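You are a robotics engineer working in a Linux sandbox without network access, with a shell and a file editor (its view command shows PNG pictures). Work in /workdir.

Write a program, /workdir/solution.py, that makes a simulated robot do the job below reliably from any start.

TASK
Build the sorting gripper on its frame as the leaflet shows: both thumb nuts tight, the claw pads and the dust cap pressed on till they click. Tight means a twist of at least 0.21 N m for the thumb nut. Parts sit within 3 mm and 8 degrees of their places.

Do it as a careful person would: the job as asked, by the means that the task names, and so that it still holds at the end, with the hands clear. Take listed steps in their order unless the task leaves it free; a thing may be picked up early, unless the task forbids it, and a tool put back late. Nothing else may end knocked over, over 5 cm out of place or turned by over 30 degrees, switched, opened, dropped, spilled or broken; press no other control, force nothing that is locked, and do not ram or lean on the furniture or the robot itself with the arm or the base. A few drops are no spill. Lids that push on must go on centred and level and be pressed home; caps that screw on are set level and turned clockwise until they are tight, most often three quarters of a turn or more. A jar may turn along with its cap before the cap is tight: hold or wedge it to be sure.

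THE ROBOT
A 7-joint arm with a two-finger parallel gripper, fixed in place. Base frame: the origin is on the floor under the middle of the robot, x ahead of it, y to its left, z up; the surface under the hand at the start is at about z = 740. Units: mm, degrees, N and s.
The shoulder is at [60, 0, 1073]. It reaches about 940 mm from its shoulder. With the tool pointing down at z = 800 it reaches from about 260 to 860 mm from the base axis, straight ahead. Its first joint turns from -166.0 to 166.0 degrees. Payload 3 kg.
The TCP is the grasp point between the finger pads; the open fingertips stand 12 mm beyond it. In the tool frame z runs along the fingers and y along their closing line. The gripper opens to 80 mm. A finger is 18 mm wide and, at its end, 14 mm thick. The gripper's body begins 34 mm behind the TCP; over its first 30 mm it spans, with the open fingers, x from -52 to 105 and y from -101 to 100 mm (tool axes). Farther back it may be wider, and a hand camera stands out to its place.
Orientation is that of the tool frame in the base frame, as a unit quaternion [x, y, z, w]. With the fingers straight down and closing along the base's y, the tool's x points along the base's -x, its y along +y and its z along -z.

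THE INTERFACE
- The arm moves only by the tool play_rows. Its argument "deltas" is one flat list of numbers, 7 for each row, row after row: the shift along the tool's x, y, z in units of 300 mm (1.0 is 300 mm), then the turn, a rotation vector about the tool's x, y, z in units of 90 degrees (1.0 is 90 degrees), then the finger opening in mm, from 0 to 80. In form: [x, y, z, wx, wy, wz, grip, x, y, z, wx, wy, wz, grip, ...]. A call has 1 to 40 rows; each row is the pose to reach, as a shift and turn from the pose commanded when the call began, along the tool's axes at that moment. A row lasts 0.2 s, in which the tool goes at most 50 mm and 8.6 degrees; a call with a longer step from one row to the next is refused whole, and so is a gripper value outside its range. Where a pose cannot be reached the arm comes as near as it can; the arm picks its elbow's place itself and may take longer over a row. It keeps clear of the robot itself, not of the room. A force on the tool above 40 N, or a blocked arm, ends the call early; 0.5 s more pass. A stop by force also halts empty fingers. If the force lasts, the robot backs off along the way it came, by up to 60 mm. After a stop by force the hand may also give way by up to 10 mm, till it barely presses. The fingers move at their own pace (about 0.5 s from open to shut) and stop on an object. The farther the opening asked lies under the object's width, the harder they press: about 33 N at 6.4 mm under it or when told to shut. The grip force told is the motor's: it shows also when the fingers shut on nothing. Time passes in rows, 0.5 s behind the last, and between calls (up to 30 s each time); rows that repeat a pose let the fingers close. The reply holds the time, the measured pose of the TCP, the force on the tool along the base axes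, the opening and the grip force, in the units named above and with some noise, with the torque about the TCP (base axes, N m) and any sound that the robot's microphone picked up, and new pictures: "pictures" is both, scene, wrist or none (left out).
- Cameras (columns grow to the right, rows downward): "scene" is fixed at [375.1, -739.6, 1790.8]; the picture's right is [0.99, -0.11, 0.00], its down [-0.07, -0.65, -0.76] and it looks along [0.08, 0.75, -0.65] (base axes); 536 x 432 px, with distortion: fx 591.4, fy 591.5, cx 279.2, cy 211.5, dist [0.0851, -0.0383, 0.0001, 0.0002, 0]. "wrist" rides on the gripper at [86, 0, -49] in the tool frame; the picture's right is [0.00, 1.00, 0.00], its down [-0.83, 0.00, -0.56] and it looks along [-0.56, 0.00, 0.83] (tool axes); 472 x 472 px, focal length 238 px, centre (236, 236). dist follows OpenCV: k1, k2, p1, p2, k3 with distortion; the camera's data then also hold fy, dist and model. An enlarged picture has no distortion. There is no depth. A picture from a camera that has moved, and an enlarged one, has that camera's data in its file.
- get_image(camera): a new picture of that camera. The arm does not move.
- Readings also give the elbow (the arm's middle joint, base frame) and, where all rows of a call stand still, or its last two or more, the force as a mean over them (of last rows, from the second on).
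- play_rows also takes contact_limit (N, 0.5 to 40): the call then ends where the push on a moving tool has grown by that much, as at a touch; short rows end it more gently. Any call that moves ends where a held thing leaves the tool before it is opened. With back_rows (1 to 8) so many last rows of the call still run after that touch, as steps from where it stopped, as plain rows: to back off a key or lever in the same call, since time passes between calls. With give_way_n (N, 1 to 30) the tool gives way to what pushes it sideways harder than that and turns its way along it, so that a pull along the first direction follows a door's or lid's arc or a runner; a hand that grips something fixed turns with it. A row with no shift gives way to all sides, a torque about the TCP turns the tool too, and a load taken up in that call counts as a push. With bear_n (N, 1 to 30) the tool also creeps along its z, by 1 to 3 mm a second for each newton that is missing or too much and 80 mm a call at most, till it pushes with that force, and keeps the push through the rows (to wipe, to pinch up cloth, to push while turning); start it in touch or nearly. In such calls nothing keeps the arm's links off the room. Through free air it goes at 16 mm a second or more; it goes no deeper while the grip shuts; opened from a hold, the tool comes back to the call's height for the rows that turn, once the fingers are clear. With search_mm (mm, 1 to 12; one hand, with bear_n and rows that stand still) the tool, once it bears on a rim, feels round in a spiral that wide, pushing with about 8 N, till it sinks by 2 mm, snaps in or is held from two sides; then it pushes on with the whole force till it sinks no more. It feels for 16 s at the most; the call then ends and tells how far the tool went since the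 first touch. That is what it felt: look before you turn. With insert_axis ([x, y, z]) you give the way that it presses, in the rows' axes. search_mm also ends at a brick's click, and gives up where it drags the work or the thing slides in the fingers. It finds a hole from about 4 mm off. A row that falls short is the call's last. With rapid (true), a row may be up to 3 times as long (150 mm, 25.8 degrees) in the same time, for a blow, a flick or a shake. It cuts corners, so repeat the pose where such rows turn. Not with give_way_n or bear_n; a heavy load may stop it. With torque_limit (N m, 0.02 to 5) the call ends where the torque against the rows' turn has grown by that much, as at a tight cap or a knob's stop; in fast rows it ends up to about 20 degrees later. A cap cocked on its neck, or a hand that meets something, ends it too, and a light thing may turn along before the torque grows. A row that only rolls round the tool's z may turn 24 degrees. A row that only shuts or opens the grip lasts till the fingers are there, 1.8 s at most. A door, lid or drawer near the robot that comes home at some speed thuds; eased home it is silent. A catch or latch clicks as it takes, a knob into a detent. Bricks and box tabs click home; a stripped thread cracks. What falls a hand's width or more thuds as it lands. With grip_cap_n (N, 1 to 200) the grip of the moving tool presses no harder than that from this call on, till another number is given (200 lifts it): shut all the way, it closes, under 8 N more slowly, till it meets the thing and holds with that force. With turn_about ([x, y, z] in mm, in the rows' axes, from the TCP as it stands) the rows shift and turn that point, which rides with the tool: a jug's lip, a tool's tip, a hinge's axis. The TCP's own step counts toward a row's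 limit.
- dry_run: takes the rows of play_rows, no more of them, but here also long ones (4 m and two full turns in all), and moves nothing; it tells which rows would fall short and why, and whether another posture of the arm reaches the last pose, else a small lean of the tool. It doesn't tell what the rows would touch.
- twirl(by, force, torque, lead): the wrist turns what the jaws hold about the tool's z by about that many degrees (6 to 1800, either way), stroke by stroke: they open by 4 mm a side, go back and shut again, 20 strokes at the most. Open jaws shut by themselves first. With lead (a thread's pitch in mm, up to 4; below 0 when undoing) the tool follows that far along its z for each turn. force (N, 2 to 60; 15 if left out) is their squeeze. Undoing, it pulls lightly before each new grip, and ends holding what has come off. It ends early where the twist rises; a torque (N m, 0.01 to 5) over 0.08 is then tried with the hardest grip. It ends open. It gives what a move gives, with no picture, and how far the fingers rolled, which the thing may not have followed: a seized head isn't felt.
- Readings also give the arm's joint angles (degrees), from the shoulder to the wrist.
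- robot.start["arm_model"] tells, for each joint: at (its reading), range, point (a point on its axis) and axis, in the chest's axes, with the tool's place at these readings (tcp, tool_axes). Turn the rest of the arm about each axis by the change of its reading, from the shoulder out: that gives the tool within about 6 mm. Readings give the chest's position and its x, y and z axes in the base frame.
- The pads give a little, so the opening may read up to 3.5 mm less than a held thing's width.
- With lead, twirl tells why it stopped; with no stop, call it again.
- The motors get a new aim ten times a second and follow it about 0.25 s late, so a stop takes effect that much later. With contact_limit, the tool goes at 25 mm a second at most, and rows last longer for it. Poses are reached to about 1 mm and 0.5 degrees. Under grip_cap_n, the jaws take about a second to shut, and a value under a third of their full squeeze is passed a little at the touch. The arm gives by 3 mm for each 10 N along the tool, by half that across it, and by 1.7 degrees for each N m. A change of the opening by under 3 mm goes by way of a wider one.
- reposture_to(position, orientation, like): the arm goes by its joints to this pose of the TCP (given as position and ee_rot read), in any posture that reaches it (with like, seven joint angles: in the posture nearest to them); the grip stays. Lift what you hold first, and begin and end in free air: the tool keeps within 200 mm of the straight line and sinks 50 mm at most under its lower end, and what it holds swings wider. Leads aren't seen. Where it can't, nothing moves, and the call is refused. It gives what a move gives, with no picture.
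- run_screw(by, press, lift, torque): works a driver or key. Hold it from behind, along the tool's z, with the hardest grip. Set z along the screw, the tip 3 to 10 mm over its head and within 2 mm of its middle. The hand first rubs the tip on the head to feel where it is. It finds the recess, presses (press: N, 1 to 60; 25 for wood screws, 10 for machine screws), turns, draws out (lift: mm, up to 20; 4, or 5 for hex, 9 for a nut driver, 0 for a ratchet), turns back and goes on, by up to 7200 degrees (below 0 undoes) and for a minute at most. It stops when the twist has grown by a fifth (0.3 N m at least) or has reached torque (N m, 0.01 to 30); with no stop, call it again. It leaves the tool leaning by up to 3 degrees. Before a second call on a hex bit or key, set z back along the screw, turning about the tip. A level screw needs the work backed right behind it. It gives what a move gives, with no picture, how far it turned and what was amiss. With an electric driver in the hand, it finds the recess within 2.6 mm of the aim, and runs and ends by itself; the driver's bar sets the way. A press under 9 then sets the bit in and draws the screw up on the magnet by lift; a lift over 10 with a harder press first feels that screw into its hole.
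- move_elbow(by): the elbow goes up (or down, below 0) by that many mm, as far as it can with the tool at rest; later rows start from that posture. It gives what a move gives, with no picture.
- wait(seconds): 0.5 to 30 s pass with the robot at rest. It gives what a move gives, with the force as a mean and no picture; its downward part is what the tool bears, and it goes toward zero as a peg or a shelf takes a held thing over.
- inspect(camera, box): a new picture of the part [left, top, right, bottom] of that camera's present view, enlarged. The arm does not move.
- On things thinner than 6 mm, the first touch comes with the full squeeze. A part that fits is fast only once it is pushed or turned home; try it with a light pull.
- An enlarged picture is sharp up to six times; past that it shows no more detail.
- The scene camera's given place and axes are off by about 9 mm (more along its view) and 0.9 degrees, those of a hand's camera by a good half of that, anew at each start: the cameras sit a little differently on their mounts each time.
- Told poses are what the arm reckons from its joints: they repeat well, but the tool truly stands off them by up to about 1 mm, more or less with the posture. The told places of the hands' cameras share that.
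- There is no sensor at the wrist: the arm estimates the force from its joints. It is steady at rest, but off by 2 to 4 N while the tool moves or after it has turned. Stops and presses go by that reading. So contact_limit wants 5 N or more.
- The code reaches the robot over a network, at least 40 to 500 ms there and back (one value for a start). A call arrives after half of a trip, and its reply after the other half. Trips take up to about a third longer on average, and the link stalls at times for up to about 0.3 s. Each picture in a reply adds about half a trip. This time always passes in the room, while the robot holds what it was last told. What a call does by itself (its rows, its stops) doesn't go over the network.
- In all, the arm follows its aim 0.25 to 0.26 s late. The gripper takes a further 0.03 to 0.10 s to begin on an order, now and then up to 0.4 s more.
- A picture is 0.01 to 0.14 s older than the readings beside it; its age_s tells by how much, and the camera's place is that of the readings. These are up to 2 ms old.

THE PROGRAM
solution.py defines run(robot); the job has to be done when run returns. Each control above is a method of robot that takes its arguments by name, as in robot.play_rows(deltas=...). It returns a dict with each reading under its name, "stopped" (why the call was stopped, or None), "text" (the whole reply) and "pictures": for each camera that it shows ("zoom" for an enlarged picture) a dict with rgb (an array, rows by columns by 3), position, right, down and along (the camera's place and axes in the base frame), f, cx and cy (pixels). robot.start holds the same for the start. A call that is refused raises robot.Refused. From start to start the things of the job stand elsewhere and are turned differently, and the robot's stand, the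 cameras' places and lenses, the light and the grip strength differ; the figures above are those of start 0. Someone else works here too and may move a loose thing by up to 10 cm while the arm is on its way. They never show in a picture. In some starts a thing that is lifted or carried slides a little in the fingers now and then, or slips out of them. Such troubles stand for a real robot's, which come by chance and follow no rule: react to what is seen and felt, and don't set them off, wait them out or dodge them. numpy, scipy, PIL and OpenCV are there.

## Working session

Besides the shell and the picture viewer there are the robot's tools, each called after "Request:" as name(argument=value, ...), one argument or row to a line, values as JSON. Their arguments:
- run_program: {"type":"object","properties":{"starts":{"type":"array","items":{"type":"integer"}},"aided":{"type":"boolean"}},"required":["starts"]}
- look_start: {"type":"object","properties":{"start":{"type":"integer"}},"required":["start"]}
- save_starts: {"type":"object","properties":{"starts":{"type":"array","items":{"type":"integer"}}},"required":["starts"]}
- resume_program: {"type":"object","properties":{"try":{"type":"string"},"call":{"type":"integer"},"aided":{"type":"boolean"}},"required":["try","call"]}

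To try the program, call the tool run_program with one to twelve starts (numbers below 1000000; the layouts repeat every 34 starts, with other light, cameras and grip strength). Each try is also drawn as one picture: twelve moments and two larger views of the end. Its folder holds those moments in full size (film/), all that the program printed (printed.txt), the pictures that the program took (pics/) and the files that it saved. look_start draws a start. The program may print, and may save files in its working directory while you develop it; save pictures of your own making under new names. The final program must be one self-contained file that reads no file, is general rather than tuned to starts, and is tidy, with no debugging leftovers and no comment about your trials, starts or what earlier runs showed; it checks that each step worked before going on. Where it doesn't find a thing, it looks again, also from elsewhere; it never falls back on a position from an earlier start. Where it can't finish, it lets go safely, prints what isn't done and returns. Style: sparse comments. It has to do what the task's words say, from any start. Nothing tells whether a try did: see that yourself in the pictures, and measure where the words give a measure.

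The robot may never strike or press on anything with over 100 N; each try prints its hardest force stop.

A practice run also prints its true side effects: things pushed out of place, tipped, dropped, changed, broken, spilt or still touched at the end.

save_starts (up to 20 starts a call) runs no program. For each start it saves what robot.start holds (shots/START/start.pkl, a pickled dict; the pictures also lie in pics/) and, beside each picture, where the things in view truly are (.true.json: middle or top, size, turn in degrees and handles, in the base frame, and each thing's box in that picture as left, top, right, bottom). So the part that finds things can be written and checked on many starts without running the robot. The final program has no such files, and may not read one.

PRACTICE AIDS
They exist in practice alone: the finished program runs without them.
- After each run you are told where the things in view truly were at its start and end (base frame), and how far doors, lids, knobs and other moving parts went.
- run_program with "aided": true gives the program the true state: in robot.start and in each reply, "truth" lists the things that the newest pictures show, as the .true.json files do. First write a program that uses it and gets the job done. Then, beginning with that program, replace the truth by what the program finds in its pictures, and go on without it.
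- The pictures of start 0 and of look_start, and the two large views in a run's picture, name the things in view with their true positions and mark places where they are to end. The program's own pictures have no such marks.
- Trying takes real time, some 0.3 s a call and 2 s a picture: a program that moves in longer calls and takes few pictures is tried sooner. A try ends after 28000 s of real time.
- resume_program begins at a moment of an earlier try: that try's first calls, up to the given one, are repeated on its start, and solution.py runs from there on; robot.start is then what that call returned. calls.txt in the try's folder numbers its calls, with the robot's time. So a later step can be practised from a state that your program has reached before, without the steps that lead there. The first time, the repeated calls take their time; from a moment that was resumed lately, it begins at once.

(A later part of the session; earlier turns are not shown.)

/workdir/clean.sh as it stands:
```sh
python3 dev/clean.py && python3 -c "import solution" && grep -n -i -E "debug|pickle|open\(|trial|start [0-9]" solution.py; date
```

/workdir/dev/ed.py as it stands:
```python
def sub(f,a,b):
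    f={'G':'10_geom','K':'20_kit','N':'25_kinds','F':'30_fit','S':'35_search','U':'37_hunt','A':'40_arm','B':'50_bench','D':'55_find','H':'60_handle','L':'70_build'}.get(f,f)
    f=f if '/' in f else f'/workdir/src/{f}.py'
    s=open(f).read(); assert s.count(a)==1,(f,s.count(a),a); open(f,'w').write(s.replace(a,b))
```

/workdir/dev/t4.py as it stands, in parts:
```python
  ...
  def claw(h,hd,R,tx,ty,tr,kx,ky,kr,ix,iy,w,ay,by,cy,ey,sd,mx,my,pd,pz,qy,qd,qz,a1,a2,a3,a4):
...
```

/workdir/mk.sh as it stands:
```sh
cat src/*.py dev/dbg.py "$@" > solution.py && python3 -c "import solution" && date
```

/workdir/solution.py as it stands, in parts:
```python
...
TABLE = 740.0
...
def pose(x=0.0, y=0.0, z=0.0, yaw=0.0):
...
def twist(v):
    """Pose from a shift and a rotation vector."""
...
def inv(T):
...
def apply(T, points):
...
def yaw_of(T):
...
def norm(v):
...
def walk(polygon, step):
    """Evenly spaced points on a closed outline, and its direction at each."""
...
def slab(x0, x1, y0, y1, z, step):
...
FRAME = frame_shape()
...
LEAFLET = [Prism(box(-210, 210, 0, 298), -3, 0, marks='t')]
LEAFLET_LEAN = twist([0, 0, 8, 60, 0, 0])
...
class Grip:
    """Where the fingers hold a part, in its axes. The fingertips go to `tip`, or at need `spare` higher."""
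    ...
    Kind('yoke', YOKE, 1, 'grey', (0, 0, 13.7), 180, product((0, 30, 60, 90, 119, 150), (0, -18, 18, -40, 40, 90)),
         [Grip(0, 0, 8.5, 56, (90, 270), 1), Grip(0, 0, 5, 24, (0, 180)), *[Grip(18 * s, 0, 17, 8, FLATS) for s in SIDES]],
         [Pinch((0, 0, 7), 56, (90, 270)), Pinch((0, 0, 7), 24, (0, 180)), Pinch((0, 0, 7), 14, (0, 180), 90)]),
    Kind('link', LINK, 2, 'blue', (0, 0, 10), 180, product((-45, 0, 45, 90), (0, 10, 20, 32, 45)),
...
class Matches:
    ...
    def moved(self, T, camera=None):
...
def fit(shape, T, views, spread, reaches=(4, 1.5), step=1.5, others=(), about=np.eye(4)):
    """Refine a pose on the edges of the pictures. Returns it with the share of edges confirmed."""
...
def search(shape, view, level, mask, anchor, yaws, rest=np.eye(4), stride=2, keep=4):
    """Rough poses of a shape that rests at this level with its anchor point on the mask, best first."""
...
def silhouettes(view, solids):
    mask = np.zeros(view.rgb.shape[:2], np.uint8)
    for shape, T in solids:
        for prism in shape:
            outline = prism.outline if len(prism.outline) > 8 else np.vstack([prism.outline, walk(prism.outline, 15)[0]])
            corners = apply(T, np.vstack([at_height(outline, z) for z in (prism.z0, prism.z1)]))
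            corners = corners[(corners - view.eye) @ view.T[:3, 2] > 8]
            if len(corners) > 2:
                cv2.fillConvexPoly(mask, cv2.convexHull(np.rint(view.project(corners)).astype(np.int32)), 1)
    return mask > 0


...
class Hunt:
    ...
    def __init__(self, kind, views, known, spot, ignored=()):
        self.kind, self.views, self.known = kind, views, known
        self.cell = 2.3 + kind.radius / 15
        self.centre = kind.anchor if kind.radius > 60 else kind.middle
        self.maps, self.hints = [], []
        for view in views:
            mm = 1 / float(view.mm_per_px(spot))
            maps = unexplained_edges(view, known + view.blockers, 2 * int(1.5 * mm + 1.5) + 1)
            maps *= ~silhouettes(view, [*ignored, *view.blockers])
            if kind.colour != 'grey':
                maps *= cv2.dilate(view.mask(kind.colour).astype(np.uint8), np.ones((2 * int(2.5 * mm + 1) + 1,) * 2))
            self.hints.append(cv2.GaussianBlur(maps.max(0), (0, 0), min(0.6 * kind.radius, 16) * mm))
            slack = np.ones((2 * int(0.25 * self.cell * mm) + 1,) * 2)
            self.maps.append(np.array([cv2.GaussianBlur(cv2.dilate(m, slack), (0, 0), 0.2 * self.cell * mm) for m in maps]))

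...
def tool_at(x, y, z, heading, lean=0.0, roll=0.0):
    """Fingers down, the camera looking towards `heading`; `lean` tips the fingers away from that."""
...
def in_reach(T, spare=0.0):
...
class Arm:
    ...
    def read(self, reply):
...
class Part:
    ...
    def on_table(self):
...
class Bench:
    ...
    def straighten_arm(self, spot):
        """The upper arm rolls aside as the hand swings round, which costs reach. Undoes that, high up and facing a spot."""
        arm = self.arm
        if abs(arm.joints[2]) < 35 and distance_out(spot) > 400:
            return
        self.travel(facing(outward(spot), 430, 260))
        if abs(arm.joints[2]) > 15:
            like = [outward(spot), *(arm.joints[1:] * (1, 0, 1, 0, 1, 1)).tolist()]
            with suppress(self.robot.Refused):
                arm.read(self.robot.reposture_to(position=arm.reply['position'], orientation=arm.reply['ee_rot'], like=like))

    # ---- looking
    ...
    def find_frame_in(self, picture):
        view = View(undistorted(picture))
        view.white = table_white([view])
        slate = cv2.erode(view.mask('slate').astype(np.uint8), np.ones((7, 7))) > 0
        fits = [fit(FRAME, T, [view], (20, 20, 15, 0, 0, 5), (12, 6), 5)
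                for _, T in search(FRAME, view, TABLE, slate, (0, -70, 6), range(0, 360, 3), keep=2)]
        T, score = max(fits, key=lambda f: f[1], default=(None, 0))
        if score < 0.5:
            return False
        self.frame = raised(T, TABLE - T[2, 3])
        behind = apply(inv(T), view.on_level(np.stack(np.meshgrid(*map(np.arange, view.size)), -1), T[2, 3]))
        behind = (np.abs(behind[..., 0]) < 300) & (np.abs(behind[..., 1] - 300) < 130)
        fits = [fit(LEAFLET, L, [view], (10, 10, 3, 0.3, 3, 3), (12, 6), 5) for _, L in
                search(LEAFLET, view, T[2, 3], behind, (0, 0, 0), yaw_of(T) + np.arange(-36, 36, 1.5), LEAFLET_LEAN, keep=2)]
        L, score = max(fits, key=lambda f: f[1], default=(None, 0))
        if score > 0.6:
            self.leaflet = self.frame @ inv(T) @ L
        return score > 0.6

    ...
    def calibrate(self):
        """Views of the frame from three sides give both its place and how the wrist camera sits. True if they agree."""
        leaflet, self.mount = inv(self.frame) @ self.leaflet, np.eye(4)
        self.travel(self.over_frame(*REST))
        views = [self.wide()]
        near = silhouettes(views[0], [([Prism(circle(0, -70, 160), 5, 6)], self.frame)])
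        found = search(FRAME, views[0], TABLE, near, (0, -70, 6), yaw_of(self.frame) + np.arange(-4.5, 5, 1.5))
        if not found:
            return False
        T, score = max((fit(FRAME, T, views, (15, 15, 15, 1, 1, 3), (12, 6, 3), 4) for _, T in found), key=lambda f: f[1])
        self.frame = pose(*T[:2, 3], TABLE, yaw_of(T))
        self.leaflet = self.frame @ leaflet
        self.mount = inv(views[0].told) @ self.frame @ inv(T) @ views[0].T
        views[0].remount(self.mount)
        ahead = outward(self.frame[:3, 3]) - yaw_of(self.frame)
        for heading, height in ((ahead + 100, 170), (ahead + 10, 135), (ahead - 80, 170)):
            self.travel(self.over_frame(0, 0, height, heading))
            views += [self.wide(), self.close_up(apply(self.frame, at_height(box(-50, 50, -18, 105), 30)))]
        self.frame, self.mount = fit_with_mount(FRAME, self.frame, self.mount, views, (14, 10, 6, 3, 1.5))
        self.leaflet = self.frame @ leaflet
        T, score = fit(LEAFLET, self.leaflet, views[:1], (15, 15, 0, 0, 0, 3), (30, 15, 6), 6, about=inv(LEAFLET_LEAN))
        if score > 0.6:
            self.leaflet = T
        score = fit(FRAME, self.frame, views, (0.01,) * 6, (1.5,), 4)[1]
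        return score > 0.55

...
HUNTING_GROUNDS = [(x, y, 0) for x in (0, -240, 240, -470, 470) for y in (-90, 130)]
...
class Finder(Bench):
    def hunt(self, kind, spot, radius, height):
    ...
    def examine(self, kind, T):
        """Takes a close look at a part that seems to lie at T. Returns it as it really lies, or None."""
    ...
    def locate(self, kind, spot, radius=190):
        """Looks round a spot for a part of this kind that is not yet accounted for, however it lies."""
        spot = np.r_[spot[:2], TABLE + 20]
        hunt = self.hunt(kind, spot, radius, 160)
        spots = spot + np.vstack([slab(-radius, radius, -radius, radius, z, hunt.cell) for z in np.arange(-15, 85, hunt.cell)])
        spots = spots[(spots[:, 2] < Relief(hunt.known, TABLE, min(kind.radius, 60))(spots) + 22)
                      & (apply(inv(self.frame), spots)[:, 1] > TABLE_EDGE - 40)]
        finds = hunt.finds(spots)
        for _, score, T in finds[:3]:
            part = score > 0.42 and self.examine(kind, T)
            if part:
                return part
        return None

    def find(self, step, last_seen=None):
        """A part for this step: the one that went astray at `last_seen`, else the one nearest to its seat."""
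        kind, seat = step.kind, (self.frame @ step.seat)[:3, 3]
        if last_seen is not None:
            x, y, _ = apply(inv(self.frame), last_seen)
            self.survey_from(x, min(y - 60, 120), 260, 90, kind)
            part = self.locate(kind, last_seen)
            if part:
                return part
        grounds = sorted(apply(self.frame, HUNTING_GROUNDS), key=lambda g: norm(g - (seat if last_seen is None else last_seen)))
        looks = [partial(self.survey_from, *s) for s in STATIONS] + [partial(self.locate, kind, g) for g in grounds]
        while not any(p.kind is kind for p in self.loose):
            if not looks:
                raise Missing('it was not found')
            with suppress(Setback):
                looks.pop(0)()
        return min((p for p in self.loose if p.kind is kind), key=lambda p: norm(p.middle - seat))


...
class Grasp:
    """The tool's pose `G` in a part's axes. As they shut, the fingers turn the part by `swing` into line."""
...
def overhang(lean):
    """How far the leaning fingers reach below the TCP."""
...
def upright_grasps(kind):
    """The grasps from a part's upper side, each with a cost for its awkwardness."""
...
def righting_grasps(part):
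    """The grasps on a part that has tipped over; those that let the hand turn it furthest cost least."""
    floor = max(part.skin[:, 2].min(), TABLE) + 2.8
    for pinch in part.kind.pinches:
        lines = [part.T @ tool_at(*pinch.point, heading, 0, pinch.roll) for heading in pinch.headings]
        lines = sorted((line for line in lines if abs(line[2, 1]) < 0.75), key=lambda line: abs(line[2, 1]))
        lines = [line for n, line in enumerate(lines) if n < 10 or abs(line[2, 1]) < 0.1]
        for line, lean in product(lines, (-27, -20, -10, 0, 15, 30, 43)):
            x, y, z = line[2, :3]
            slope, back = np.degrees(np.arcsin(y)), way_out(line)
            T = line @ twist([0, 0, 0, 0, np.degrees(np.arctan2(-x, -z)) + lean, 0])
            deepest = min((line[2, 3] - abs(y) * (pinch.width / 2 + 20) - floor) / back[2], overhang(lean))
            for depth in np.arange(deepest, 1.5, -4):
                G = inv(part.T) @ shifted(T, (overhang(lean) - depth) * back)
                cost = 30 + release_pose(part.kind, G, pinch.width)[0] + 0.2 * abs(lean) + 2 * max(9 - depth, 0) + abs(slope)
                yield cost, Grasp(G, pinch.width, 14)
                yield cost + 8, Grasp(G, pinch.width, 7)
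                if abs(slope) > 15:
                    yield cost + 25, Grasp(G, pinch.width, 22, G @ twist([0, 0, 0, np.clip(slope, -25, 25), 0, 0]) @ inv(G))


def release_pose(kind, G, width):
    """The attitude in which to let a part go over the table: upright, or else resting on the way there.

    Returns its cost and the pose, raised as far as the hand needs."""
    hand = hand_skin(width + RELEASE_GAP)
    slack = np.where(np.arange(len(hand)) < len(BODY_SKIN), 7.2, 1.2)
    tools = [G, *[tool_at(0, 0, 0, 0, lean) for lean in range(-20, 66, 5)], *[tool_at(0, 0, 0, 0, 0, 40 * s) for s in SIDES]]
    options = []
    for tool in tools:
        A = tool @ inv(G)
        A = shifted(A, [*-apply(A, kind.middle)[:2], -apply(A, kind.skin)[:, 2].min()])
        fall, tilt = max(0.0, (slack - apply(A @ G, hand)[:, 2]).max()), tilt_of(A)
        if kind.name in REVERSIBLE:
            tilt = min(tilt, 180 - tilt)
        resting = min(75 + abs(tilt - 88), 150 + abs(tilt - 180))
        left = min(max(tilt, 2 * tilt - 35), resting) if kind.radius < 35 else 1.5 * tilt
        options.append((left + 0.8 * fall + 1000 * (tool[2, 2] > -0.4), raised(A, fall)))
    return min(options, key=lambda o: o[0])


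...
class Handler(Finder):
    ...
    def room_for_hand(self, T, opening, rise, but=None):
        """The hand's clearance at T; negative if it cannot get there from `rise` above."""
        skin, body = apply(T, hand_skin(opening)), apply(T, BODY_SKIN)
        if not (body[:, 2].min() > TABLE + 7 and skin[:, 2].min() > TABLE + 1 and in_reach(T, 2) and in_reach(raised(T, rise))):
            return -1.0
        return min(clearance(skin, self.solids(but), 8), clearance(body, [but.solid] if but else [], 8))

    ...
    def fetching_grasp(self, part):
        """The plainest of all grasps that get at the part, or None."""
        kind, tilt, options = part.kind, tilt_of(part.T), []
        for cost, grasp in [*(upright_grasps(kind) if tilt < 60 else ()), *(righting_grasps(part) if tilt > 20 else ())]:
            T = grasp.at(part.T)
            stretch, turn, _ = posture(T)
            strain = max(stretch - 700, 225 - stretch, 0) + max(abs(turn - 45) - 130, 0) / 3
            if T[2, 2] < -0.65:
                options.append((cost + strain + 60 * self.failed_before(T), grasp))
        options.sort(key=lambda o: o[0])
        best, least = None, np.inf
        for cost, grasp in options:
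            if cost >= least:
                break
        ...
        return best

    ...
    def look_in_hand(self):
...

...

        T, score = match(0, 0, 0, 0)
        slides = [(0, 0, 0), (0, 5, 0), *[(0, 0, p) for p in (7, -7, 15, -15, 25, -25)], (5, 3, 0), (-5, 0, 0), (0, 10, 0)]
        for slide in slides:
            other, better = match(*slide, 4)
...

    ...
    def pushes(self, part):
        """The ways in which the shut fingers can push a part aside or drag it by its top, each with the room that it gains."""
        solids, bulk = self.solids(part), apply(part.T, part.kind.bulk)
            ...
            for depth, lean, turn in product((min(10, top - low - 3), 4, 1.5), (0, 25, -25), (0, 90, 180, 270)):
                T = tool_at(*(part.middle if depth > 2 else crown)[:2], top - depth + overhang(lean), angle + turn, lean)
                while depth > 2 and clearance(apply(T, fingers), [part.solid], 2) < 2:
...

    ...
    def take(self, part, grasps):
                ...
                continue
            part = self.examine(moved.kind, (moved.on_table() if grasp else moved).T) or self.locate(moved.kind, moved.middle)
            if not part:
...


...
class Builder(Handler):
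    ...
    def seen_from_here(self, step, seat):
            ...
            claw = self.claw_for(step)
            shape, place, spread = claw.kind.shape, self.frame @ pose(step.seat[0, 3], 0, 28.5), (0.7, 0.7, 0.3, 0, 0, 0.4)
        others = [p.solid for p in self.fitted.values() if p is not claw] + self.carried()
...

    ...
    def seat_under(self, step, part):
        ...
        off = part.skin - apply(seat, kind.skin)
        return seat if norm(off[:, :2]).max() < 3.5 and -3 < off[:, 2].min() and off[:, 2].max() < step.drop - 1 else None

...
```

```bash
cd /workdir && python3 - <<'E'
exec(open('dev/ed.py').read())
sub('N', "Grip(0, 0, 5, 24, (0, 180)), *[Grip(18", "Grip(0, 0, 5, 24, (0, 180)),\n          *[Grip(18")
sub('U', "            outline = prism.outline if len(prism.outline) > 8 else np.vstack([prism.outline, walk(prism.outline, 15)[0]])\n",
 "            outline = prism.outline\n            if len(outline) <= 8:\n                outline = np.vstack([outline, walk(outline, 15)[0]])\n")
sub('U', "            self.maps.append(np.array([cv2.GaussianBlur(cv2.dilate(m, slack), (0, 0), 0.2 * self.cell * mm) for m in maps]))",
 "            blur = 0.2 * self.cell * mm\n            self.maps.append(np.array([cv2.GaussianBlur(cv2.dilate(m, slack), (0, 0), blur) for m in maps]))")
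sub('B', '"""The upper arm rolls aside as the hand swings round, which costs reach. Undoes that, high up and facing a spot."""', '"""The upper arm rolls aside as the hand swings round, which costs reach. Undoes that, facing a spot."""')
sub('B', "                arm.read(self.robot.reposture_to(position=arm.reply['position'], orientation=arm.reply['ee_rot'], like=like))",
 "                arm.read(self.robot.reposture_to(position=arm.reply['position'], orientation=arm.reply['ee_rot'],\n                                                 like=like))")
sub('B', """        fits = [fit(LEAFLET, L, [view], (10, 10, 3, 0.3, 3, 3), (12, 6), 5) for _, L in
                search(LEAFLET, view, T[2, 3], behind, (0, 0, 0), yaw_of(T) + np.arange(-36, 36, 1.5), LEAFLET_LEAN, keep=2)]""",
"""        yaws = yaw_of(T) + np.arange(-36, 36, 1.5)
        fits = [fit(LEAFLET, L, [view], (10, 10, 3, 0.3, 3, 3), (12, 6), 5)
                for _, L in search(LEAFLET, view, T[2, 3], behind, (0, 0, 0), yaws, LEAFLET_LEAN, keep=2)]""")
sub('B', "        T, score = max((fit(FRAME, T, views, (15, 15, 15, 1, 1, 3), (12, 6, 3), 4) for _, T in found), key=lambda f: f[1])",
 "        fits = [fit(FRAME, T, views, (15, 15, 15, 1, 1, 3), (12, 6, 3), 4) for _, T in found]\n        T, score = max(fits, key=lambda f: f[1])")
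sub('D', "        spots = spot + np.vstack([slab(-radius, radius, -radius, radius, z, hunt.cell) for z in np.arange(-15, 85, hunt.cell)])",
 "        levels = np.arange(-15, 85, hunt.cell)\n        spots = spot + np.vstack([slab(-radius, radius, -radius, radius, z, hunt.cell) for z in levels])")
sub('D', "        grounds = sorted(apply(self.frame, HUNTING_GROUNDS), key=lambda g: norm(g - (seat if last_seen is None else last_seen)))",
 "        first = seat if last_seen is None else last_seen\n        grounds = sorted(apply(self.frame, HUNTING_GROUNDS), key=lambda g: norm(g - first))")
sub('H', "                cost = 30 + release_pose(part.kind, G, pinch.width)[0] + 0.2 * abs(lean) + 2 * max(9 - depth, 0) + abs(slope)\n",
 "                cost = 30 + 0.2 * abs(lean) + 2 * max(9 - depth, 0) + abs(slope)\n                cost += release_pose(part.kind, G, pinch.width)[0]\n")
sub('H', "                    yield cost + 25, Grasp(G, pinch.width, 22, G @ twist([0, 0, 0, np.clip(slope, -25, 25), 0, 0]) @ inv(G))",
 "                    swing = G @ twist([0, 0, 0, np.clip(slope, -25, 25), 0, 0]) @ inv(G)\n                    yield cost + 25, Grasp(G, pinch.width, 22, swing)")
sub('H', "range(-20, 66, 5)], *[tool_at(0, 0, 0, 0, 0, 40 * s)", "range(-20, 66, 5)],\n             *[tool_at(0, 0, 0, 0, 0, 40 * s)")
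sub('H', "skin[:, 2].min() > TABLE + 1 and in_reach(T, 2) and", "skin[:, 2].min() > TABLE + 1\n                and in_reach(T, 2) and")
sub('H', "        for cost, grasp in [*(upright_grasps(kind) if tilt < 60 else ()), *(righting_grasps(part) if tilt > 20 else ())]:",
 "        grasps = [*(upright_grasps(kind) if tilt < 60 else ()), *(righting_grasps(part) if tilt > 20 else ())]\n        for cost, grasp in grasps:")
sub('H', """        slides = [(0, 0, 0), (0, 5, 0), *[(0, 0, p) for p in (7, -7, 15, -15, 25, -25)], (5, 3, 0), (-5, 0, 0), (0, 10, 0)]
        for slide in slides:""", """        pitches = [(0, 0, p) for p in (7, -7, 15, -15, 25, -25)]
        for slide in [(0, 0, 0), (0, 5, 0), *pitches, (5, 3, 0), (-5, 0, 0), (0, 10, 0)]:""")
sub('H', '"""The ways in which the shut fingers can push a part aside or drag it by its top, each with the room that it gains."""', '"""The ways in which the shut fingers can push a part aside or drag it by its top, with the room gained."""')
sub('H', "                T = tool_at(*(part.middle if depth > 2 else crown)[:2], top - depth + overhang(lean), angle + turn, lean)",
 "                x, y, _ = part.middle if depth > 2 else crown\n                T = tool_at(x, y, top - depth + overhang(lean), angle + turn, lean)")
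sub('H', "            part = self.examine(moved.kind, (moved.on_table() if grasp else moved).T) or self.locate(moved.kind, moved.middle)",
 "            expected = moved.on_table() if grasp else moved\n            part = self.examine(moved.kind, expected.T) or self.locate(moved.kind, moved.middle)")
sub('L', "            shape, place, spread = claw.kind.shape, self.frame @ pose(step.seat[0, 3], 0, 28.5), (0.7, 0.7, 0.3, 0, 0, 0.4)",
 "            shape, place = claw.kind.shape, self.frame @ pose(step.seat[0, 3], 0, 28.5)\n            spread = 0.7, 0.7, 0.3, 0, 0, 0.4")
sub('L', "        return seat if norm(off[:, :2]).max() < 3.5 and -3 < off[:, 2].min() and off[:, 2].max() < step.drop - 1 else None",
 "        threaded = norm(off[:, :2]).max() < 3.5 and -3 < off[:, 2].min() and off[:, 2].max() < step.drop - 1\n        return seat if threaded else None")
E
sh clean.sh; cp solution.py dev/final_a.py; head -20 solution.py
```

```text
unused def __call__
1899 lines; longest 120 ; over 120: 0
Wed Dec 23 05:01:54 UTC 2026
"""Builds the sorting gripper on its frame.

The frame and the parts are found by fitting their edges in the pictures. Each part is picked up, measured
in the fingers, lowered onto its seat by touch and looked at there before the next one is fetched.
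"""
from contextlib import suppress
from functools import cached_property, lru_cache, partial
from itertools import product

import cv2
import numpy as np
from scipy.spatial.transform import Rotation

UP = np.array([0.0, 0.0, 1.0])
TABLE = 740.0


# ---------------------------------------------------------------- poses (4 x 4, mm, degrees)

def pose(x=0.0, y=0.0, z=0.0, yaw=0.0):
```

Request:
run_program(
  starts=[132,135,113,117,126,128,133,134,104,109,121,129],
)

```text
start 132: the program ran to its end; ended at 872 s after 444 calls; force stops 0; side effects: none; picture: runs/028_start132/film.png
truly, at the start (base frame, mm): flanged bush middle [346.0, 529.0, 749.0], turned -95.0 degrees; left claw middle [454.0, 314.0, 755.0], turned -90.0 degrees; drive link middle [468.0, -341.0, 745.0], turned -44.0 degrees; post spacer middle [673.0, 402.0, 749.0], turned 75.0 degrees; flanged bush middle [344.0, -77.0, 749.0], turned 176.0 degrees; right claw middle [499.0, -71.0, 755.0], turned -81.0 degrees; drive link middle [809.0, -162.0, 745.0], turned -129.0 degrees; post spacer middle [395.0, 411.0, 749.0], turned -49.0 degrees; drive yoke middle [574.0, -321.0, 755.0], turned 21.0 degrees; cover plate middle [544.0, 504.0, 754.0], turned 90.0 degrees; claw pad middle [610.0, -225.0, 749.0], turned -92.0 degrees; thumb nut middle [401.0, -247.0, 748.0], turned -85.0 degrees; claw pad middle [455.0, -180.0, 749.0], turned 52.0 degrees; thumb nut middle [528.0, -157.0, 748.0], turned -176.0 degrees; dust cap middle [660.0, -20.0, 748.0], turned 58.0 degrees
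truly, at the end (base frame, mm): left claw middle [444.0, 202.0, 784.0], turned -90.0 degrees; drive link middle [568.0, 105.0, 788.0], turned 49.0 degrees; right claw middle [444.0, 98.0, 784.0], turned -90.0 degrees; drive link middle [567.0, 194.0, 788.0], turned 131.0 degrees; cover plate middle [558.0, 151.0, 815.0], turned -90.0 degrees; claw pad middle [377.0, 109.0, 780.0], turned -90.0 degrees; thumb nut middle [505.0, 110.0, 815.0], turned 27.0 degrees; claw pad middle [377.0, 190.0, 780.0], turned 90.0 degrees; thumb nut middle [505.0, 190.0, 815.0], turned -62.0 degrees; dust cap middle [667.0, 150.0, 815.0], turned 40.0 degrees; leaflet middle [849.0, 157.0, 873.0], turned -78.0 degrees
yoke: it is not where it was
The gripper is built.

start 135: the program ran to its end; ended at 969 s after 468 calls; force stops 0; side effects: none; picture: runs/028_start135/film.png
truly, at the start (base frame, mm): flanged bush middle [675.0, 338.0, 749.0], turned -93.0 degrees; left claw middle [486.0, 163.0, 755.0], turned -81.0 degrees; drive link middle [372.0, -528.0, 745.0], turned 42.0 degrees; post spacer middle [332.0, 422.0, 749.0], turned 98.0 degrees; flanged bush middle [704.0, 139.0, 749.0], turned 59.0 degrees; right claw middle [487.0, -190.0, 755.0], turned -98.0 degrees; drive link middle [687.0, -158.0, 745.0], turned 124.0 degrees; post spacer middle [343.0, 297.0, 749.0], turned 104.0 degrees; drive yoke middle [647.0, -261.0, 755.0], turned -100.0 degrees; cover plate middle [525.0, 322.0, 754.0], turned -93.0 degrees; claw pad middle [380.0, -342.0, 749.0], turned -77.0 degrees; thumb nut middle [587.0, -323.0, 748.0], turned -49.0 degrees; claw pad middle [647.0, -493.0, 749.0], turned -57.0 degrees; thumb nut middle [667.0, -379.0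, 748.0], turned 49.0 degrees; dust cap middle [324.0, -352.0, 748.0], turned 59.0 degrees; leaflet middle [852.0, 58.0, 873.0], turned -87.0 degrees
truly, at the end (base frame, mm): left claw middle [445.0, 52.0, 784.0], turned -90.0 degrees; drive link middle [568.0, -44.0, 788.0], turned 49.0 degrees; right claw middle [445.0, -51.0, 784.0], turned -90.0 degrees; drive link middle [568.0, 44.0, 788.0], turned 131.0 degrees; cover plate middle [558.0, 0.0, 815.0], turned -90.0 degrees; claw pad middle [377.0, 40.0, 780.0], turned -91.0 degrees; thumb nut middle [505.0, 40.0, 815.0], turned 27.0 degrees; claw pad middle [378.0, -40.0, 780.0], turned -90.0 degrees; thumb nut middle [505.0, -40.0, 815.0], turned 146.0 degrees; dust cap middle [667.0, 0.0, 815.0], turned 88.0 degrees; leaflet middle [852.0, 58.0, 873.0], turned -87.0 degrees
left pad: it slipped out of the fingers
The gripper is built.

start 113: the program ran to its end; ended at 663 s after 215 calls; force stops 0; side effects: none; picture: runs/028_start113/film.png
truly, at the start (base frame, mm): flanged bush middle [86.0, 529.0, 749.0], turned 61.0 degrees; left claw middle [212.0, 653.0, 755.0], turned 122.0 degrees; drive link middle [746.0, 361.0, 745.0], turned 151.0 degrees; post spacer middle [57.0, 697.0, 749.0], turned -142.0 degrees; flanged bush middle [427.0, 271.0, 749.0], turned 117.0 degrees; right claw middle [556.0, 458.0, 755.0], turned 135.0 degrees; drive link middle [594.0, 86.0, 745.0], turned -115.0 degrees; post spacer middle [-50.0, 683.0, 749.0], turned -39.0 degrees; drive yoke middle [553.0, 593.0, 755.0], turned 142.0 degrees; cover plate middle [-6.0, 818.0, 754.0], turned -123.0 degrees; claw pad middle [621.0, 214.0, 749.0], turned -82.0 degrees; thumb nut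 middle [610.0, 368.0, 748.0], turned 46.0 degrees; claw pad middle [389.0, 222.0, 749.0], turned -39.0 degrees; thumb nut middle [414.0, 342.0, 748.0], turned -10.0 degrees; dust cap middle [333.0, 361.0, 748.0], turned -72.0 degrees
truly, at the end (base frame, mm): flanged bush middle [94.0, 582.0, 749.0], turned 65.0 degrees; left claw middle [212.0, 653.0, 755.0], turned 122.0 degrees; drive link middle [746.0, 361.0, 745.0], turned 151.0 degrees; post spacer middle [57.0, 697.0, 749.0], turned -142.0 degrees; flanged bush middle [427.0, 271.0, 749.0], turned 117.0 degrees; right claw middle [556.0, 458.0, 755.0], turned 135.0 degrees; drive link middle [594.0, 86.0, 745.0], turned -115.0 degrees; post spacer middle [-50.0, 683.0, 749.0], turned -39.0 degrees; drive yoke middle [553.0, 593.0, 755.0], turned 142.0 degrees; cover plate middle [-6.0, 818.0, 754.0], turned -123.0 degrees; thumb nut middle [610.0, 368.0, 748.0], turned 46.0 degrees; claw pad middle [389.0, 222.0, 749.0], turned -39.0 degrees; thumb nut middle [414.0, 342.0, 748.0], turned -10.0 degrees; dust cap middle [333.0, 361.0, 748.0], turned -72.0 degrees
left bush: it is not where it was
left bush: the hand cannot get at it
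left bush: the hand cannot get at it
left bush: the hand cannot get at it
left bush: the hand cannot get at it
left bush: the hand cannot get at it
left bush: the hand cannot get at it
left bush: the hand cannot get at it
Stopped: gave up on the left bush
Not done: left bush, right bush, left claw, right claw, yoke, left link, right link, left spacer, right spacer, cover, left nut, right nut, cap, left pad, right pad

start 117: the program ran to its end; ended at 843 s after 469 calls; force stops 0; side effects: none; picture: runs/028_start117/film.png
truly, at the start (base frame, mm): flanged bush middle [721.0, 206.0, 749.0], turned 178.0 degrees; left claw middle [566.0, 241.0, 755.0], turned -105.0 degrees; drive link middle [607.0, -353.0, 745.0], turned -24.0 degrees; post spacer middle [747.0, 258.0, 749.0], turned 95.0 degrees; flanged bush middle [796.0, -155.0, 749.0], turned -95.0 degrees; right claw middle [570.0, -160.0, 755.0], turned 101.0 degrees; drive link middle [689.0, -268.0, 745.0], turned 150.0 degrees; post spacer middle [437.0, 365.0, 749.0], turned -18.0 degrees; drive yoke middle [549.0, -259.0, 755.0], turned 82.0 degrees; cover plate middle [659.0, 445.0, 754.0], turned -137.0 degrees; claw pad middle [558.0, -494.0, 749.0], turned 91.0 degrees; thumb nut middle [527.0, -68.0, 748.0], turned 96.0 degrees; claw pad middle [493.0, -359.0, 749.0], turned -107.0 degrees; thumb nut middle [496.0, -286.0, 748.0], turned -13.0 degrees; dust cap middle [826.0, -246.0, 748.0], turned -100.0 degrees
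truly, at the end (base frame, mm): left claw middle [544.0, 102.0, 784.0], turned -90.0 degrees; drive link middle [667.0, 5.0, 788.0], turned 49.0 degrees; right claw middle [544.0, -3.0, 784.0], turned -90.0 degrees; drive link middle [668.0, 94.0, 788.0], turned 131.0 degrees; cover plate middle [658.0, 49.0, 815.0], turned -90.0 degrees; claw pad middle [476.0, 9.0, 780.0], turned 90.0 degrees; thumb nut middle [605.0, 90.0, 815.0], turned 91.0 degrees; claw pad middle [477.0, 91.0, 780.0], turned -91.0 degrees; thumb nut middle [605.0, 10.0, 815.0], turned 88.0 degrees; dust cap middle [767.0, 50.0, 815.0], turned -99.0 degrees
left bush: it is not where it was
The gripper is built.

start 126: the program ran to its end; ended at 827 s after 479 calls; force stops 0; side effects: none; picture: runs/028_start126/film.png
truly, at the start (base frame, mm): flanged bush middle [826.0, 379.0, 749.0], turned -114.0 degrees; left claw middle [653.0, 331.0, 755.0], turned 103.0 degrees; drive link middle [803.0, -305.0, 745.0], turned 123.0 degrees; post spacer middle [533.0, 596.0, 749.0], turned 161.0 degrees; flanged bush middle [591.0, -119.0, 749.0], turned 6.0 degrees; right claw middle [587.0, -47.0, 755.0], turned -95.0 degrees; drive link middle [752.0, -85.0, 745.0], turned 91.0 degrees; post spacer middle [617.0, 427.0, 749.0], turned 103.0 degrees; drive yoke middle [611.0, -232.0, 755.0], turned -17.0 degrees; cover plate middle [764.0, 528.0, 754.0], turned -126.0 degrees; claw pad middle [531.0, -169.0, 749.0], turned -174.0 degrees; thumb nut middle [616.0, -397.0, 748.0], turned -103.0 degrees; claw pad middle [520.0, -338.0, 749.0], turned -56.0 degrees; thumb nut middle [803.0, -61.0, 748.0], turned 100.0 degrees; dust cap middle [697.0, -230.0, 748.0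], turned -10.0 degrees
truly, at the end (base frame, mm): left claw middle [594.0, 201.0, 784.0], turned -90.0 degrees; drive link middle [717.0, 106.0, 788.0], turned -131.0 degrees; right claw middle [595.0, 98.0, 784.0], turned -89.0 degrees; drive link middle [717.0, 194.0, 788.0], turned -49.0 degrees; cover plate middle [707.0, 150.0, 815.0], turned -90.0 degrees; claw pad middle [527.0, 189.0, 780.0], turned -90.0 degrees; thumb nut middle [655.0, 110.0, 815.0], turned 26.0 degrees; claw pad middle [527.0, 109.0, 780.0], turned -90.0 degrees; thumb nut middle [655.0, 190.0, 815.0], turned 177.0 degrees; dust cap middle [817.0, 150.0, 815.0], turned -10.0 degrees; leaflet middle [976.0, 177.0, 873.0], turned -92.0 degrees
The gripper is built.

start 128: the program ran to its end; ended at 1045 s after 577 calls; force stops 1, the hardest at 40 N; side effects: none; picture: runs/028_start128/film.png
truly, at the start (base frame, mm): flanged bush middle [681.0, 471.0, 749.0], turned 105.0 degrees; left claw middle [557.0, 367.0, 755.0], turned -99.0 degrees; drive link middle [342.0, -74.0, 745.0], turned 134.0 degrees; post spacer middle [511.0, 503.0, 749.0], turned -37.0 degrees; flanged bush middle [541.0, 85.0, 749.0], turned 43.0 degrees; right claw middle [489.0, 23.0, 755.0], turned -90.0 degrees; drive link middle [651.0, -131.0, 745.0], turned 55.0 degrees; post spacer middle [513.0, 456.0, 749.0], turned 129.0 degrees; drive yoke middle [669.0, 36.0, 755.0], turned 163.0 degrees; cover plate middle [550.0, 629.0, 754.0], turned -12.0 degrees; claw pad middle [533.0, -275.0, 749.0], turned 137.0 degrees; thumb nut middle [649.0, -35.0, 748.0], turned 156.0 degrees; claw pad middle [472.0, -259.0, 749.0], turned -37.0 degrees; thumb nut middle [814.0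, -42.0, 748.0], turned 66.0 degrees; dust cap middle [679.0, -254.0, 748.0], turned -108.0 degrees
truly, at the end (base frame, mm): left claw middle [445.0, 252.0, 784.0], turned -90.0 degrees; drive link middle [568.0, 156.0, 788.0], turned -131.0 degrees; right claw middle [445.0, 148.0, 784.0], turned -90.0 degrees; drive link middle [568.0, 244.0, 788.0], turned -49.0 degrees; cover plate middle [558.0, 199.0, 815.0], turned -90.0 degrees; claw pad middle [377.0, 159.0, 780.0], turned 90.0 degrees; thumb nut middle [505.0, 240.0, 815.0], turned -119.0 degrees; claw pad middle [377.0, 240.0, 780.0], turned -91.0 degrees; thumb nut middle [505.0, 160.0, 815.0], turned 153.0 degrees; dust cap middle [667.0, 200.0, 815.0], turned -115.0 degrees; leaflet middle [836.0, 211.0, 873.0], turned -87.0 degrees
right link: the fingers did not get round it
right spacer: it slipped out of the fingers
left pad: it slipped out of the fingers
The gripper is built.

start 133: the program ran to its end; ended at 662 s after 209 calls; force stops 0; side effects: none; picture: runs/028_start133/film.png
truly, at the start (base frame, mm): flanged bush middle [758.0, -402.0, 749.0], turned 109.0 degrees; left claw middle [662.0, 23.0, 755.0], turned 139.0 degrees; drive link middle [464.0, -679.0, 745.0], turned 49.0 degrees; post spacer middle [789.0, -330.0, 749.0], turned 96.0 degrees; flanged bush middle [578.0, -555.0, 749.0], turned 50.0 degrees; right claw middle [425.0, -450.0, 755.0], turned -138.0 degrees; drive link middle [405.0, -527.0, 745.0], turned 139.0 degrees; post spacer middle [729.0, -207.0, 749.0], turned -151.0 degrees; drive yoke middle [204.0, -743.0, 755.0], turned 97.0 degrees; cover plate middle [924.0, -159.0, 754.0], turned 138.0 degrees; claw pad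 middle [275.0, -460.0, 749.0], turned 20.0 degrees; thumb nut middle [515.0, -604.0, 748.0], turned -166.0 degrees; claw pad middle [346.0, -601.0, 749.0], turned -57.0 degrees; thumb nut middle [302.0, -309.0, 748.0], turned -1.0 degrees; dust cap middle [199.0, -466.0, 748.0], turned -13.0 degrees
truly, at the end (base frame, mm): flanged bush middle [709.0, -467.0, 749.0], turned 108.0 degrees; left claw middle [662.0, 23.0, 755.0], turned 139.0 degrees; drive link middle [464.0, -679.0, 745.0], turned 49.0 degrees; post spacer middle [789.0, -330.0, 749.0], turned 96.0 degrees; flanged bush middle [578.0, -555.0, 749.0], turned 50.0 degrees; right claw middle [425.0, -450.0, 755.0], turned -138.0 degrees; drive link middle [405.0, -527.0, 745.0], turned 139.0 degrees; post spacer middle [729.0, -207.0, 749.0], turned -151.0 degrees; cover plate middle [924.0, -159.0, 754.0], turned 138.0 degrees; claw pad middle [275.0, -460.0, 749.0], turned 20.0 degrees; thumb nut middle [515.0, -604.0, 748.0], turned -166.0 degrees; claw pad middle [346.0, -601.0, 749.0], turned -57.0 degrees; thumb nut middle [302.0, -309.0, 748.0], turned -1.0 degrees
left bush: it is not where it was
left bush: the hand cannot get at it
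left bush: the hand cannot get at it
left bush: the hand cannot get at it
left bush: the hand cannot get at it
left bush: the hand cannot get at it
left bush: the hand cannot get at it
left bush: the hand cannot get at it
Stopped: gave up on the left bush
Not done: left bush, right bush, left claw, right claw, yoke, left link, right link, left spacer, right spacer, cover, left nut, right nut, cap, left pad, right pad

start 134: the program ran to its end; ended at 1361 s after 571 calls; force stops 1, the hardest at 40 N; side effects: none; picture: runs/028_start134/film.png
truly, at the start (base frame, mm): flanged bush middle [533.0, 349.0, 749.0], turned -176.0 degrees; left claw middle [386.0, 373.0, 755.0], turned -93.0 degrees; drive link middle [231.0, -73.0, 745.0], turned -114.0 degrees; post spacer middle [236.0, 551.0, 749.0], turned -73.0 degrees; flanged bush middle [488.0, 59.0, 749.0], turned -35.0 degrees; right claw middle [423.0, -22.0, 755.0], turned -90.0 degrees; drive link middle [622.0, -104.0, 745.0], turned -27.0 degrees; post spacer middle [230.0, 604.0, 749.0], turned 146.0 degrees; drive yoke middle [311.0, -147.0, 755.0], turned 149.0 degrees; cover plate middle [576.0, 532.0, 754.0], turned 165.0 degrees; claw pad middle [538.0, -152.0, 749.0], turned 161.0 degrees; thumb nut middle [283.0, -278.0, 748.0], turned 33.0 degrees; claw pad middle [583.0, -223.0, 749.0], turned 22.0 degrees; thumb nut middle [419.0, -187.0, 748.0], turned -131.0 degrees; dust cap middle [248.0, 10.0, 748.0], turned -169.0 degrees; leaflet middle [742.0, 175.0, 873.0], turned -92.0 degrees
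truly, at the end (base frame, mm): left claw middle [345.0, 252.0, 784.0], turned -90.0 degrees; right claw middle [345.0, 148.0, 784.0], turned -89.0 degrees; cover plate middle [458.0, 200.0, 815.0], turned -90.0 degrees; claw pad middle [278.0, 241.0, 780.0], turned 89.0 degrees; thumb nut middle [405.0, 160.0, 815.0], turned 178.0 degrees; claw pad middle [278.0, 159.0, 780.0], turned 90.0 degrees; thumb nut middle [405.0, 240.0, 815.0], turned -32.0 degrees; dust cap middle [567.0, 200.0, 815.0], turned 171.0 degrees; leaflet middle [742.0, 175.0, 873.0], turned -92.0 degrees
yoke: the fingers did not get round it
yoke: it is not where it was
The gripper is built.

start 104: the program ran to its end; ended at 1194 s after 553 calls; force stops 0; side effects: none; picture: runs/028_start104/film.png
truly, at the start (base frame, mm): flanged bush middle [775.0, 303.0, 749.0], turned 88.0 degrees; left claw middle [582.0, 316.0, 755.0], turned -83.0 degrees; drive link middle [794.0, -115.0, 745.0], turned -162.0 degrees; post spacer middle [576.0, 405.0, 749.0], turned -111.0 degrees; flanged bush middle [745.0, -35.0, 749.0], turned 97.0 degrees; right claw middle [591.0, -49.0, 755.0], turned -97.0 degrees; drive link middle [623.0, -276.0, 745.0], turned -100.0 degrees; post spacer middle [526.0, 516.0, 749.0], turned -46.0 degrees; drive yoke middle [645.0, -190.0, 755.0], turned 20.0 degrees; cover plate middle [705.0, 603.0, 754.0], turned -46.0 degrees; claw pad middle [766.0, -313.0, 749.0], turned 69.0 degrees; thumb nut middle [770.0, -211.0, 748.0], turned -77.0 degrees; claw pad middle [838.0, -43.0, 749.0], turned -174.0 degrees; thumb nut middle [474.0, -180.0, 748.0], turned 38.0 degrees; dust cap middle [609.0, -138.0, 748.0], turned -103.0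 degrees
truly, at the end (base frame, mm): left claw middle [595.0, 202.0, 784.0], turned -90.0 degrees; drive link middle [718.0, 194.0, 788.0], turned 130.0 degrees; post spacer middle [654.0, 190.0, 792.0], turned -171.0 degrees; right claw middle [594.0, 99.0, 784.0], turned -90.0 degrees; cover plate middle [708.0, 150.0, 815.0], turned -90.0 degrees; claw pad middle [527.0, 110.0, 780.0], turned 89.0 degrees; thumb nut middle [655.0, 110.0, 815.0], turned 28.0 degrees; claw pad middle [527.0, 191.0, 780.0], turned 90.0 degrees; thumb nut middle [655.0, 190.0, 815.0], turned 150.0 degrees; dust cap middle [817.0, 150.0, 815.0], turned -110.0 degrees
right link: it slipped out of the fingers
right link: the fingers missed it
right link: it slipped out of the fingers
The gripper is built.

start 109: the program ran to its end; ended at 768 s after 443 calls; force stops 0; side effects: none; picture: runs/028_start109/film.png
truly, at the start (base frame, mm): flanged bush middle [689.0, 336.0, 749.0], turned -4.0 degrees; left claw middle [524.0, 316.0, 755.0], turned -85.0 degrees; drive link middle [495.0, -281.0, 745.0], turned -21.0 degrees; post spacer middle [404.0, 487.0, 749.0], turned -101.0 degrees; flanged bush middle [462.0, -157.0, 749.0], turned -127.0 degrees; right claw middle [469.0, -25.0, 755.0], turned -91.0 degrees; drive link middle [776.0, -353.0, 745.0], turned -126.0 degrees; post spacer middle [747.0, 275.0, 749.0], turned -115.0 degrees; drive yoke middle [823.0, -124.0, 755.0], turned -123.0 degrees; cover plate middle [662.0, 475.0, 754.0], turned 88.0 degrees; claw pad middle [608.0, -156.0, 749.0], turned -21.0 degrees; thumb nut middle [751.0, -132.0, 748.0], turned 26.0 degrees; claw pad middle [402.0, -293.0, 749.0], turned 127.0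 degrees; thumb nut middle [558.0, -97.0, 748.0], turned 105.0 degrees; dust cap middle [445.0, -105.0, 748.0], turned -55.0 degrees
truly, at the end (base frame, mm): left claw middle [494.0, 202.0, 784.0], turned -90.0 degrees; drive link middle [618.0, 194.0, 788.0], turned -50.0 degrees; right claw middle [495.0, 98.0, 784.0], turned -90.0 degrees; drive link middle [618.0, 106.0, 788.0], turned -131.0 degrees; cover plate middle [608.0, 150.0, 815.0], turned -90.0 degrees; claw pad middle [427.0, 191.0, 780.0], turned -90.0 degrees; thumb nut middle [555.0, 110.0, 815.0], turned 124.0 degrees; claw pad middle [428.0, 110.0, 780.0], turned 89.0 degrees; thumb nut middle [555.0, 190.0, 815.0], turned -146.0 degrees; dust cap middle [717.0, 150.0, 815.0], turned -61.0 degrees; leaflet middle [889.0, 225.0, 873.0], turned -91.0 degrees
The gripper is built.

start 121: the program ran to its end; ended at 978 s after 440 calls; force stops 0; side effects: none; picture: runs/028_start121/film.png
truly, at the start (base frame, mm): flanged bush middle [583.0, 481.0, 749.0], turned -137.0 degrees; left claw middle [315.0, 710.0, 755.0], turned -46.0 degrees; drive link middle [756.0, 339.0, 745.0], turned -11.0 degrees; post spacer middle [5.0, 645.0, 749.0], turned -157.0 degrees; flanged bush middle [327.0, 294.0, 749.0], turned -67.0 degrees; right claw middle [460.0, 380.0, 755.0], turned -43.0 degrees; drive link middle [521.0, 189.0, 745.0], turned -108.0 degrees; post spacer middle [125.0, 489.0, 749.0], turned 48.0 degrees; drive yoke middle [649.0, 357.0, 755.0], turned 116.0 degrees; cover plate middle [226.0, 837.0, 754.0], turned -145.0 degrees; claw pad middle [488.0, 297.0, 749.0], turned -110.0 degrees; thumb nut middle [558.0, 133.0, 748.0], turned -123.0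 degrees; claw pad middle [390.0, 225.0, 749.0], turned 30.0 degrees; thumb nut middle [582.0, 259.0, 748.0], turned -165.0 degrees; dust cap middle [746.0, 145.0, 748.0], turned 161.0 degrees
truly, at the end (base frame, mm): left claw middle [277.0, 493.0, 784.0], turned -45.0 degrees; drive link middle [433.0, 511.0, 788.0], turned 94.0 degrees; right claw middle [352.0, 419.0, 784.0], turned -45.0 degrees; drive link middle [370.0, 574.0, 788.0], turned 175.0 degrees; cover plate middle [394.0, 536.0, 815.0], turned -45.0 degrees; claw pad middle [296.0, 379.0, 780.0], turned -45.0 degrees; thumb nut middle [385.0, 470.0, 815.0], turned -12.0 degrees; claw pad middle [238.0, 437.0, 780.0], turned -46.0 degrees; thumb nut middle [329.0, 527.0, 815.0], turned -70.0 degrees; dust cap middle [472.0, 613.0, 815.0], turned 177.0 degrees; leaflet middle [633.0, 657.0, 873.0], turned -45.0 degrees
The gripper is built.

start 129: the program ran to its end; ended at 810 s after 437 calls; force stops 0; side effects: none; picture: runs/028_start129/film.png
truly, at the start (base frame, mm): flanged bush middle [757.0, 529.0, 749.0], turned -141.0 degrees; left claw middle [590.0, 375.0, 755.0], turned -93.0 degrees; drive link middle [568.0, -141.0, 745.0], turned -179.0 degrees; post spacer middle [448.0, 529.0, 749.0], turned 77.0 degrees; flanged bush middle [809.0, 41.0, 749.0], turned -175.0 degrees; right claw middle [551.0, 3.0, 755.0], turned -84.0 degrees; drive link middle [566.0, -334.0, 745.0], turned 35.0 degrees; post spacer middle [427.0, 451.0, 749.0], turned 50.0 degrees; drive yoke middle [583.0, -227.0, 755.0], turned -24.0 degrees; cover plate middle [604.0, 516.0, 754.0], turned 173.0 degrees; claw pad middle [780.0, -45.0, 749.0], turned 83.0 degrees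; thumb nut middle [658.0, -206.0, 748.0], turned 108.0 degrees; claw pad middle [738.0, -106.0, 749.0], turned -153.0 degrees; thumb nut middle [754.0, 69.0, 748.0], turned -105.0 degrees; dust cap middle [445.0, -70.0, 748.0], turned -157.0 degrees
truly, at the end (base frame, mm): left claw middle [544.0, 252.0, 784.0], turned -90.0 degrees; drive link middle [667.0, 245.0, 788.0], turned 130.0 degrees; post spacer middle [605.0, 161.0, 792.0], turned 7.0 degrees; right claw middle [544.0, 148.0, 784.0], turned -90.0 degrees; drive link middle [667.0, 156.0, 788.0], turned 49.0 degrees; cover plate middle [658.0, 201.0, 815.0], turned -90.0 degrees; claw pad middle [477.0, 241.0, 780.0], turned 90.0 degrees; thumb nut middle [605.0, 160.0, 815.0], turned -154.0 degrees; claw pad middle [477.0, 159.0, 780.0], turned -90.0 degrees; thumb nut middle [605.0, 240.0, 815.0], turned -124.0 degrees; dust cap middle [767.0, 200.0, 815.0], turned -161.0 degrees
The gripper is built.
```

View /workdir/runs/028_start113/film.png

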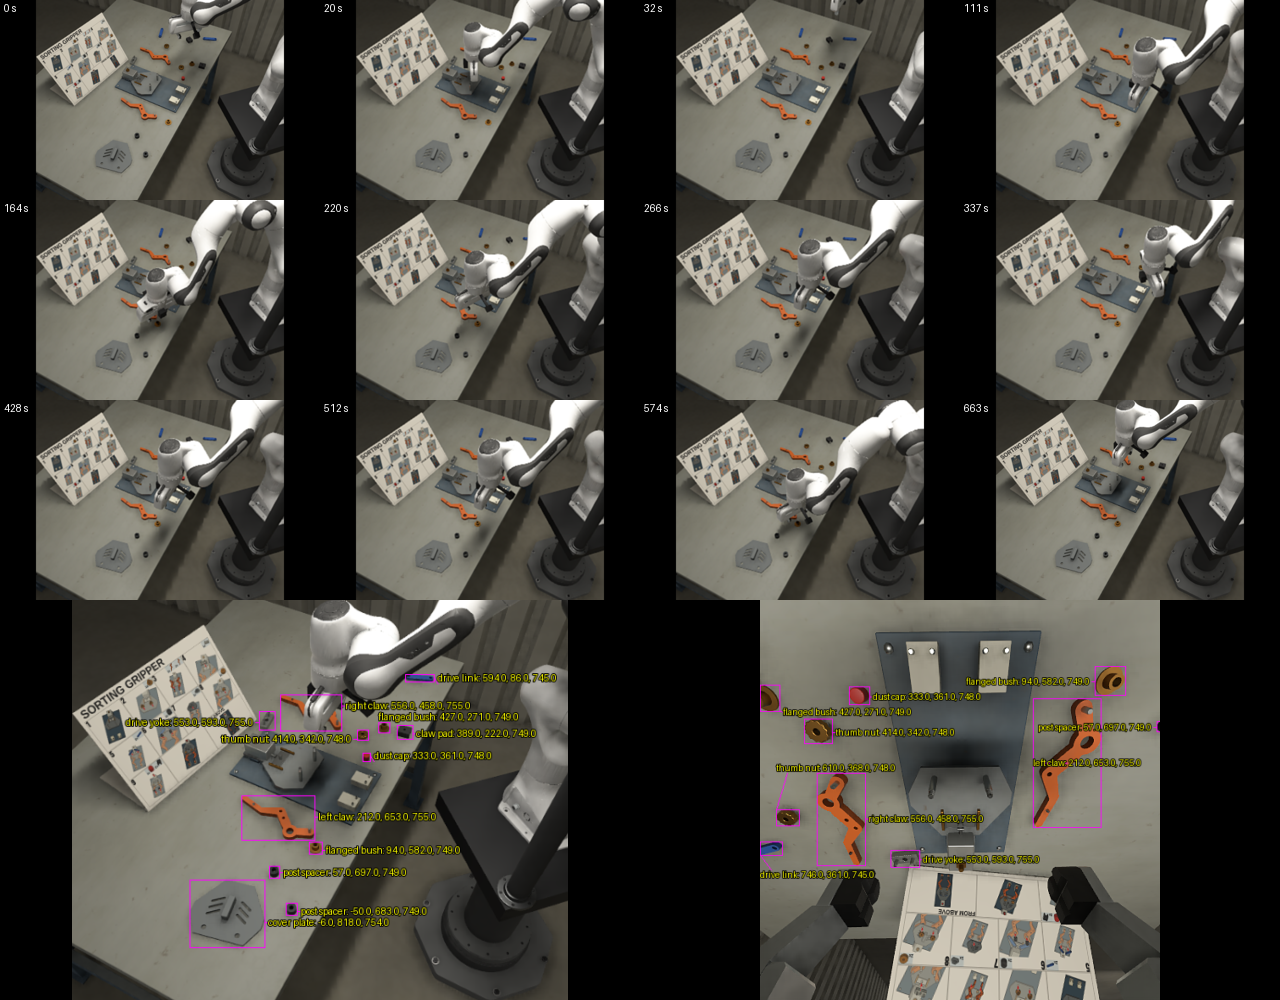

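```bash
cd /workdir && sh mk.sh && ls runs/028_start113/pics | wc -l && cat dev/sh.sh && ls dev
```

```text
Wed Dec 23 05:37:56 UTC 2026
194
grep -E "${2:-^(FORCED|!!!|fetch|put down|examine)}" runs/$1/log.txt | sed 's/np.float[0-9]*//g; s/  */ /g' | cut -c1-130
base0.py
cal0.pkl
cal1.pkl
cal2.pkl
clean.py
dbg.py
ed.py
final_a.py
frames.pkl
frames2.pkl
lib.py
m1.py
m10.py
m2.py
m3.py
m4.py
m5.py
m6.py
m7.py
m8.py
m9.py
mkstate.py
sh.sh
st.py
t1.py
t10.py
t11.py
t12.py
t13.py
t14.py
t15.py
t16.py
t17.py
t18.py
t19.py
t2.py
t20.py
t21.py
t22.py
t23.py
t3.py
t3b.py
t4.py
t5.py
t6.py
t7.py
t8.py
t9.py
tools.py
```

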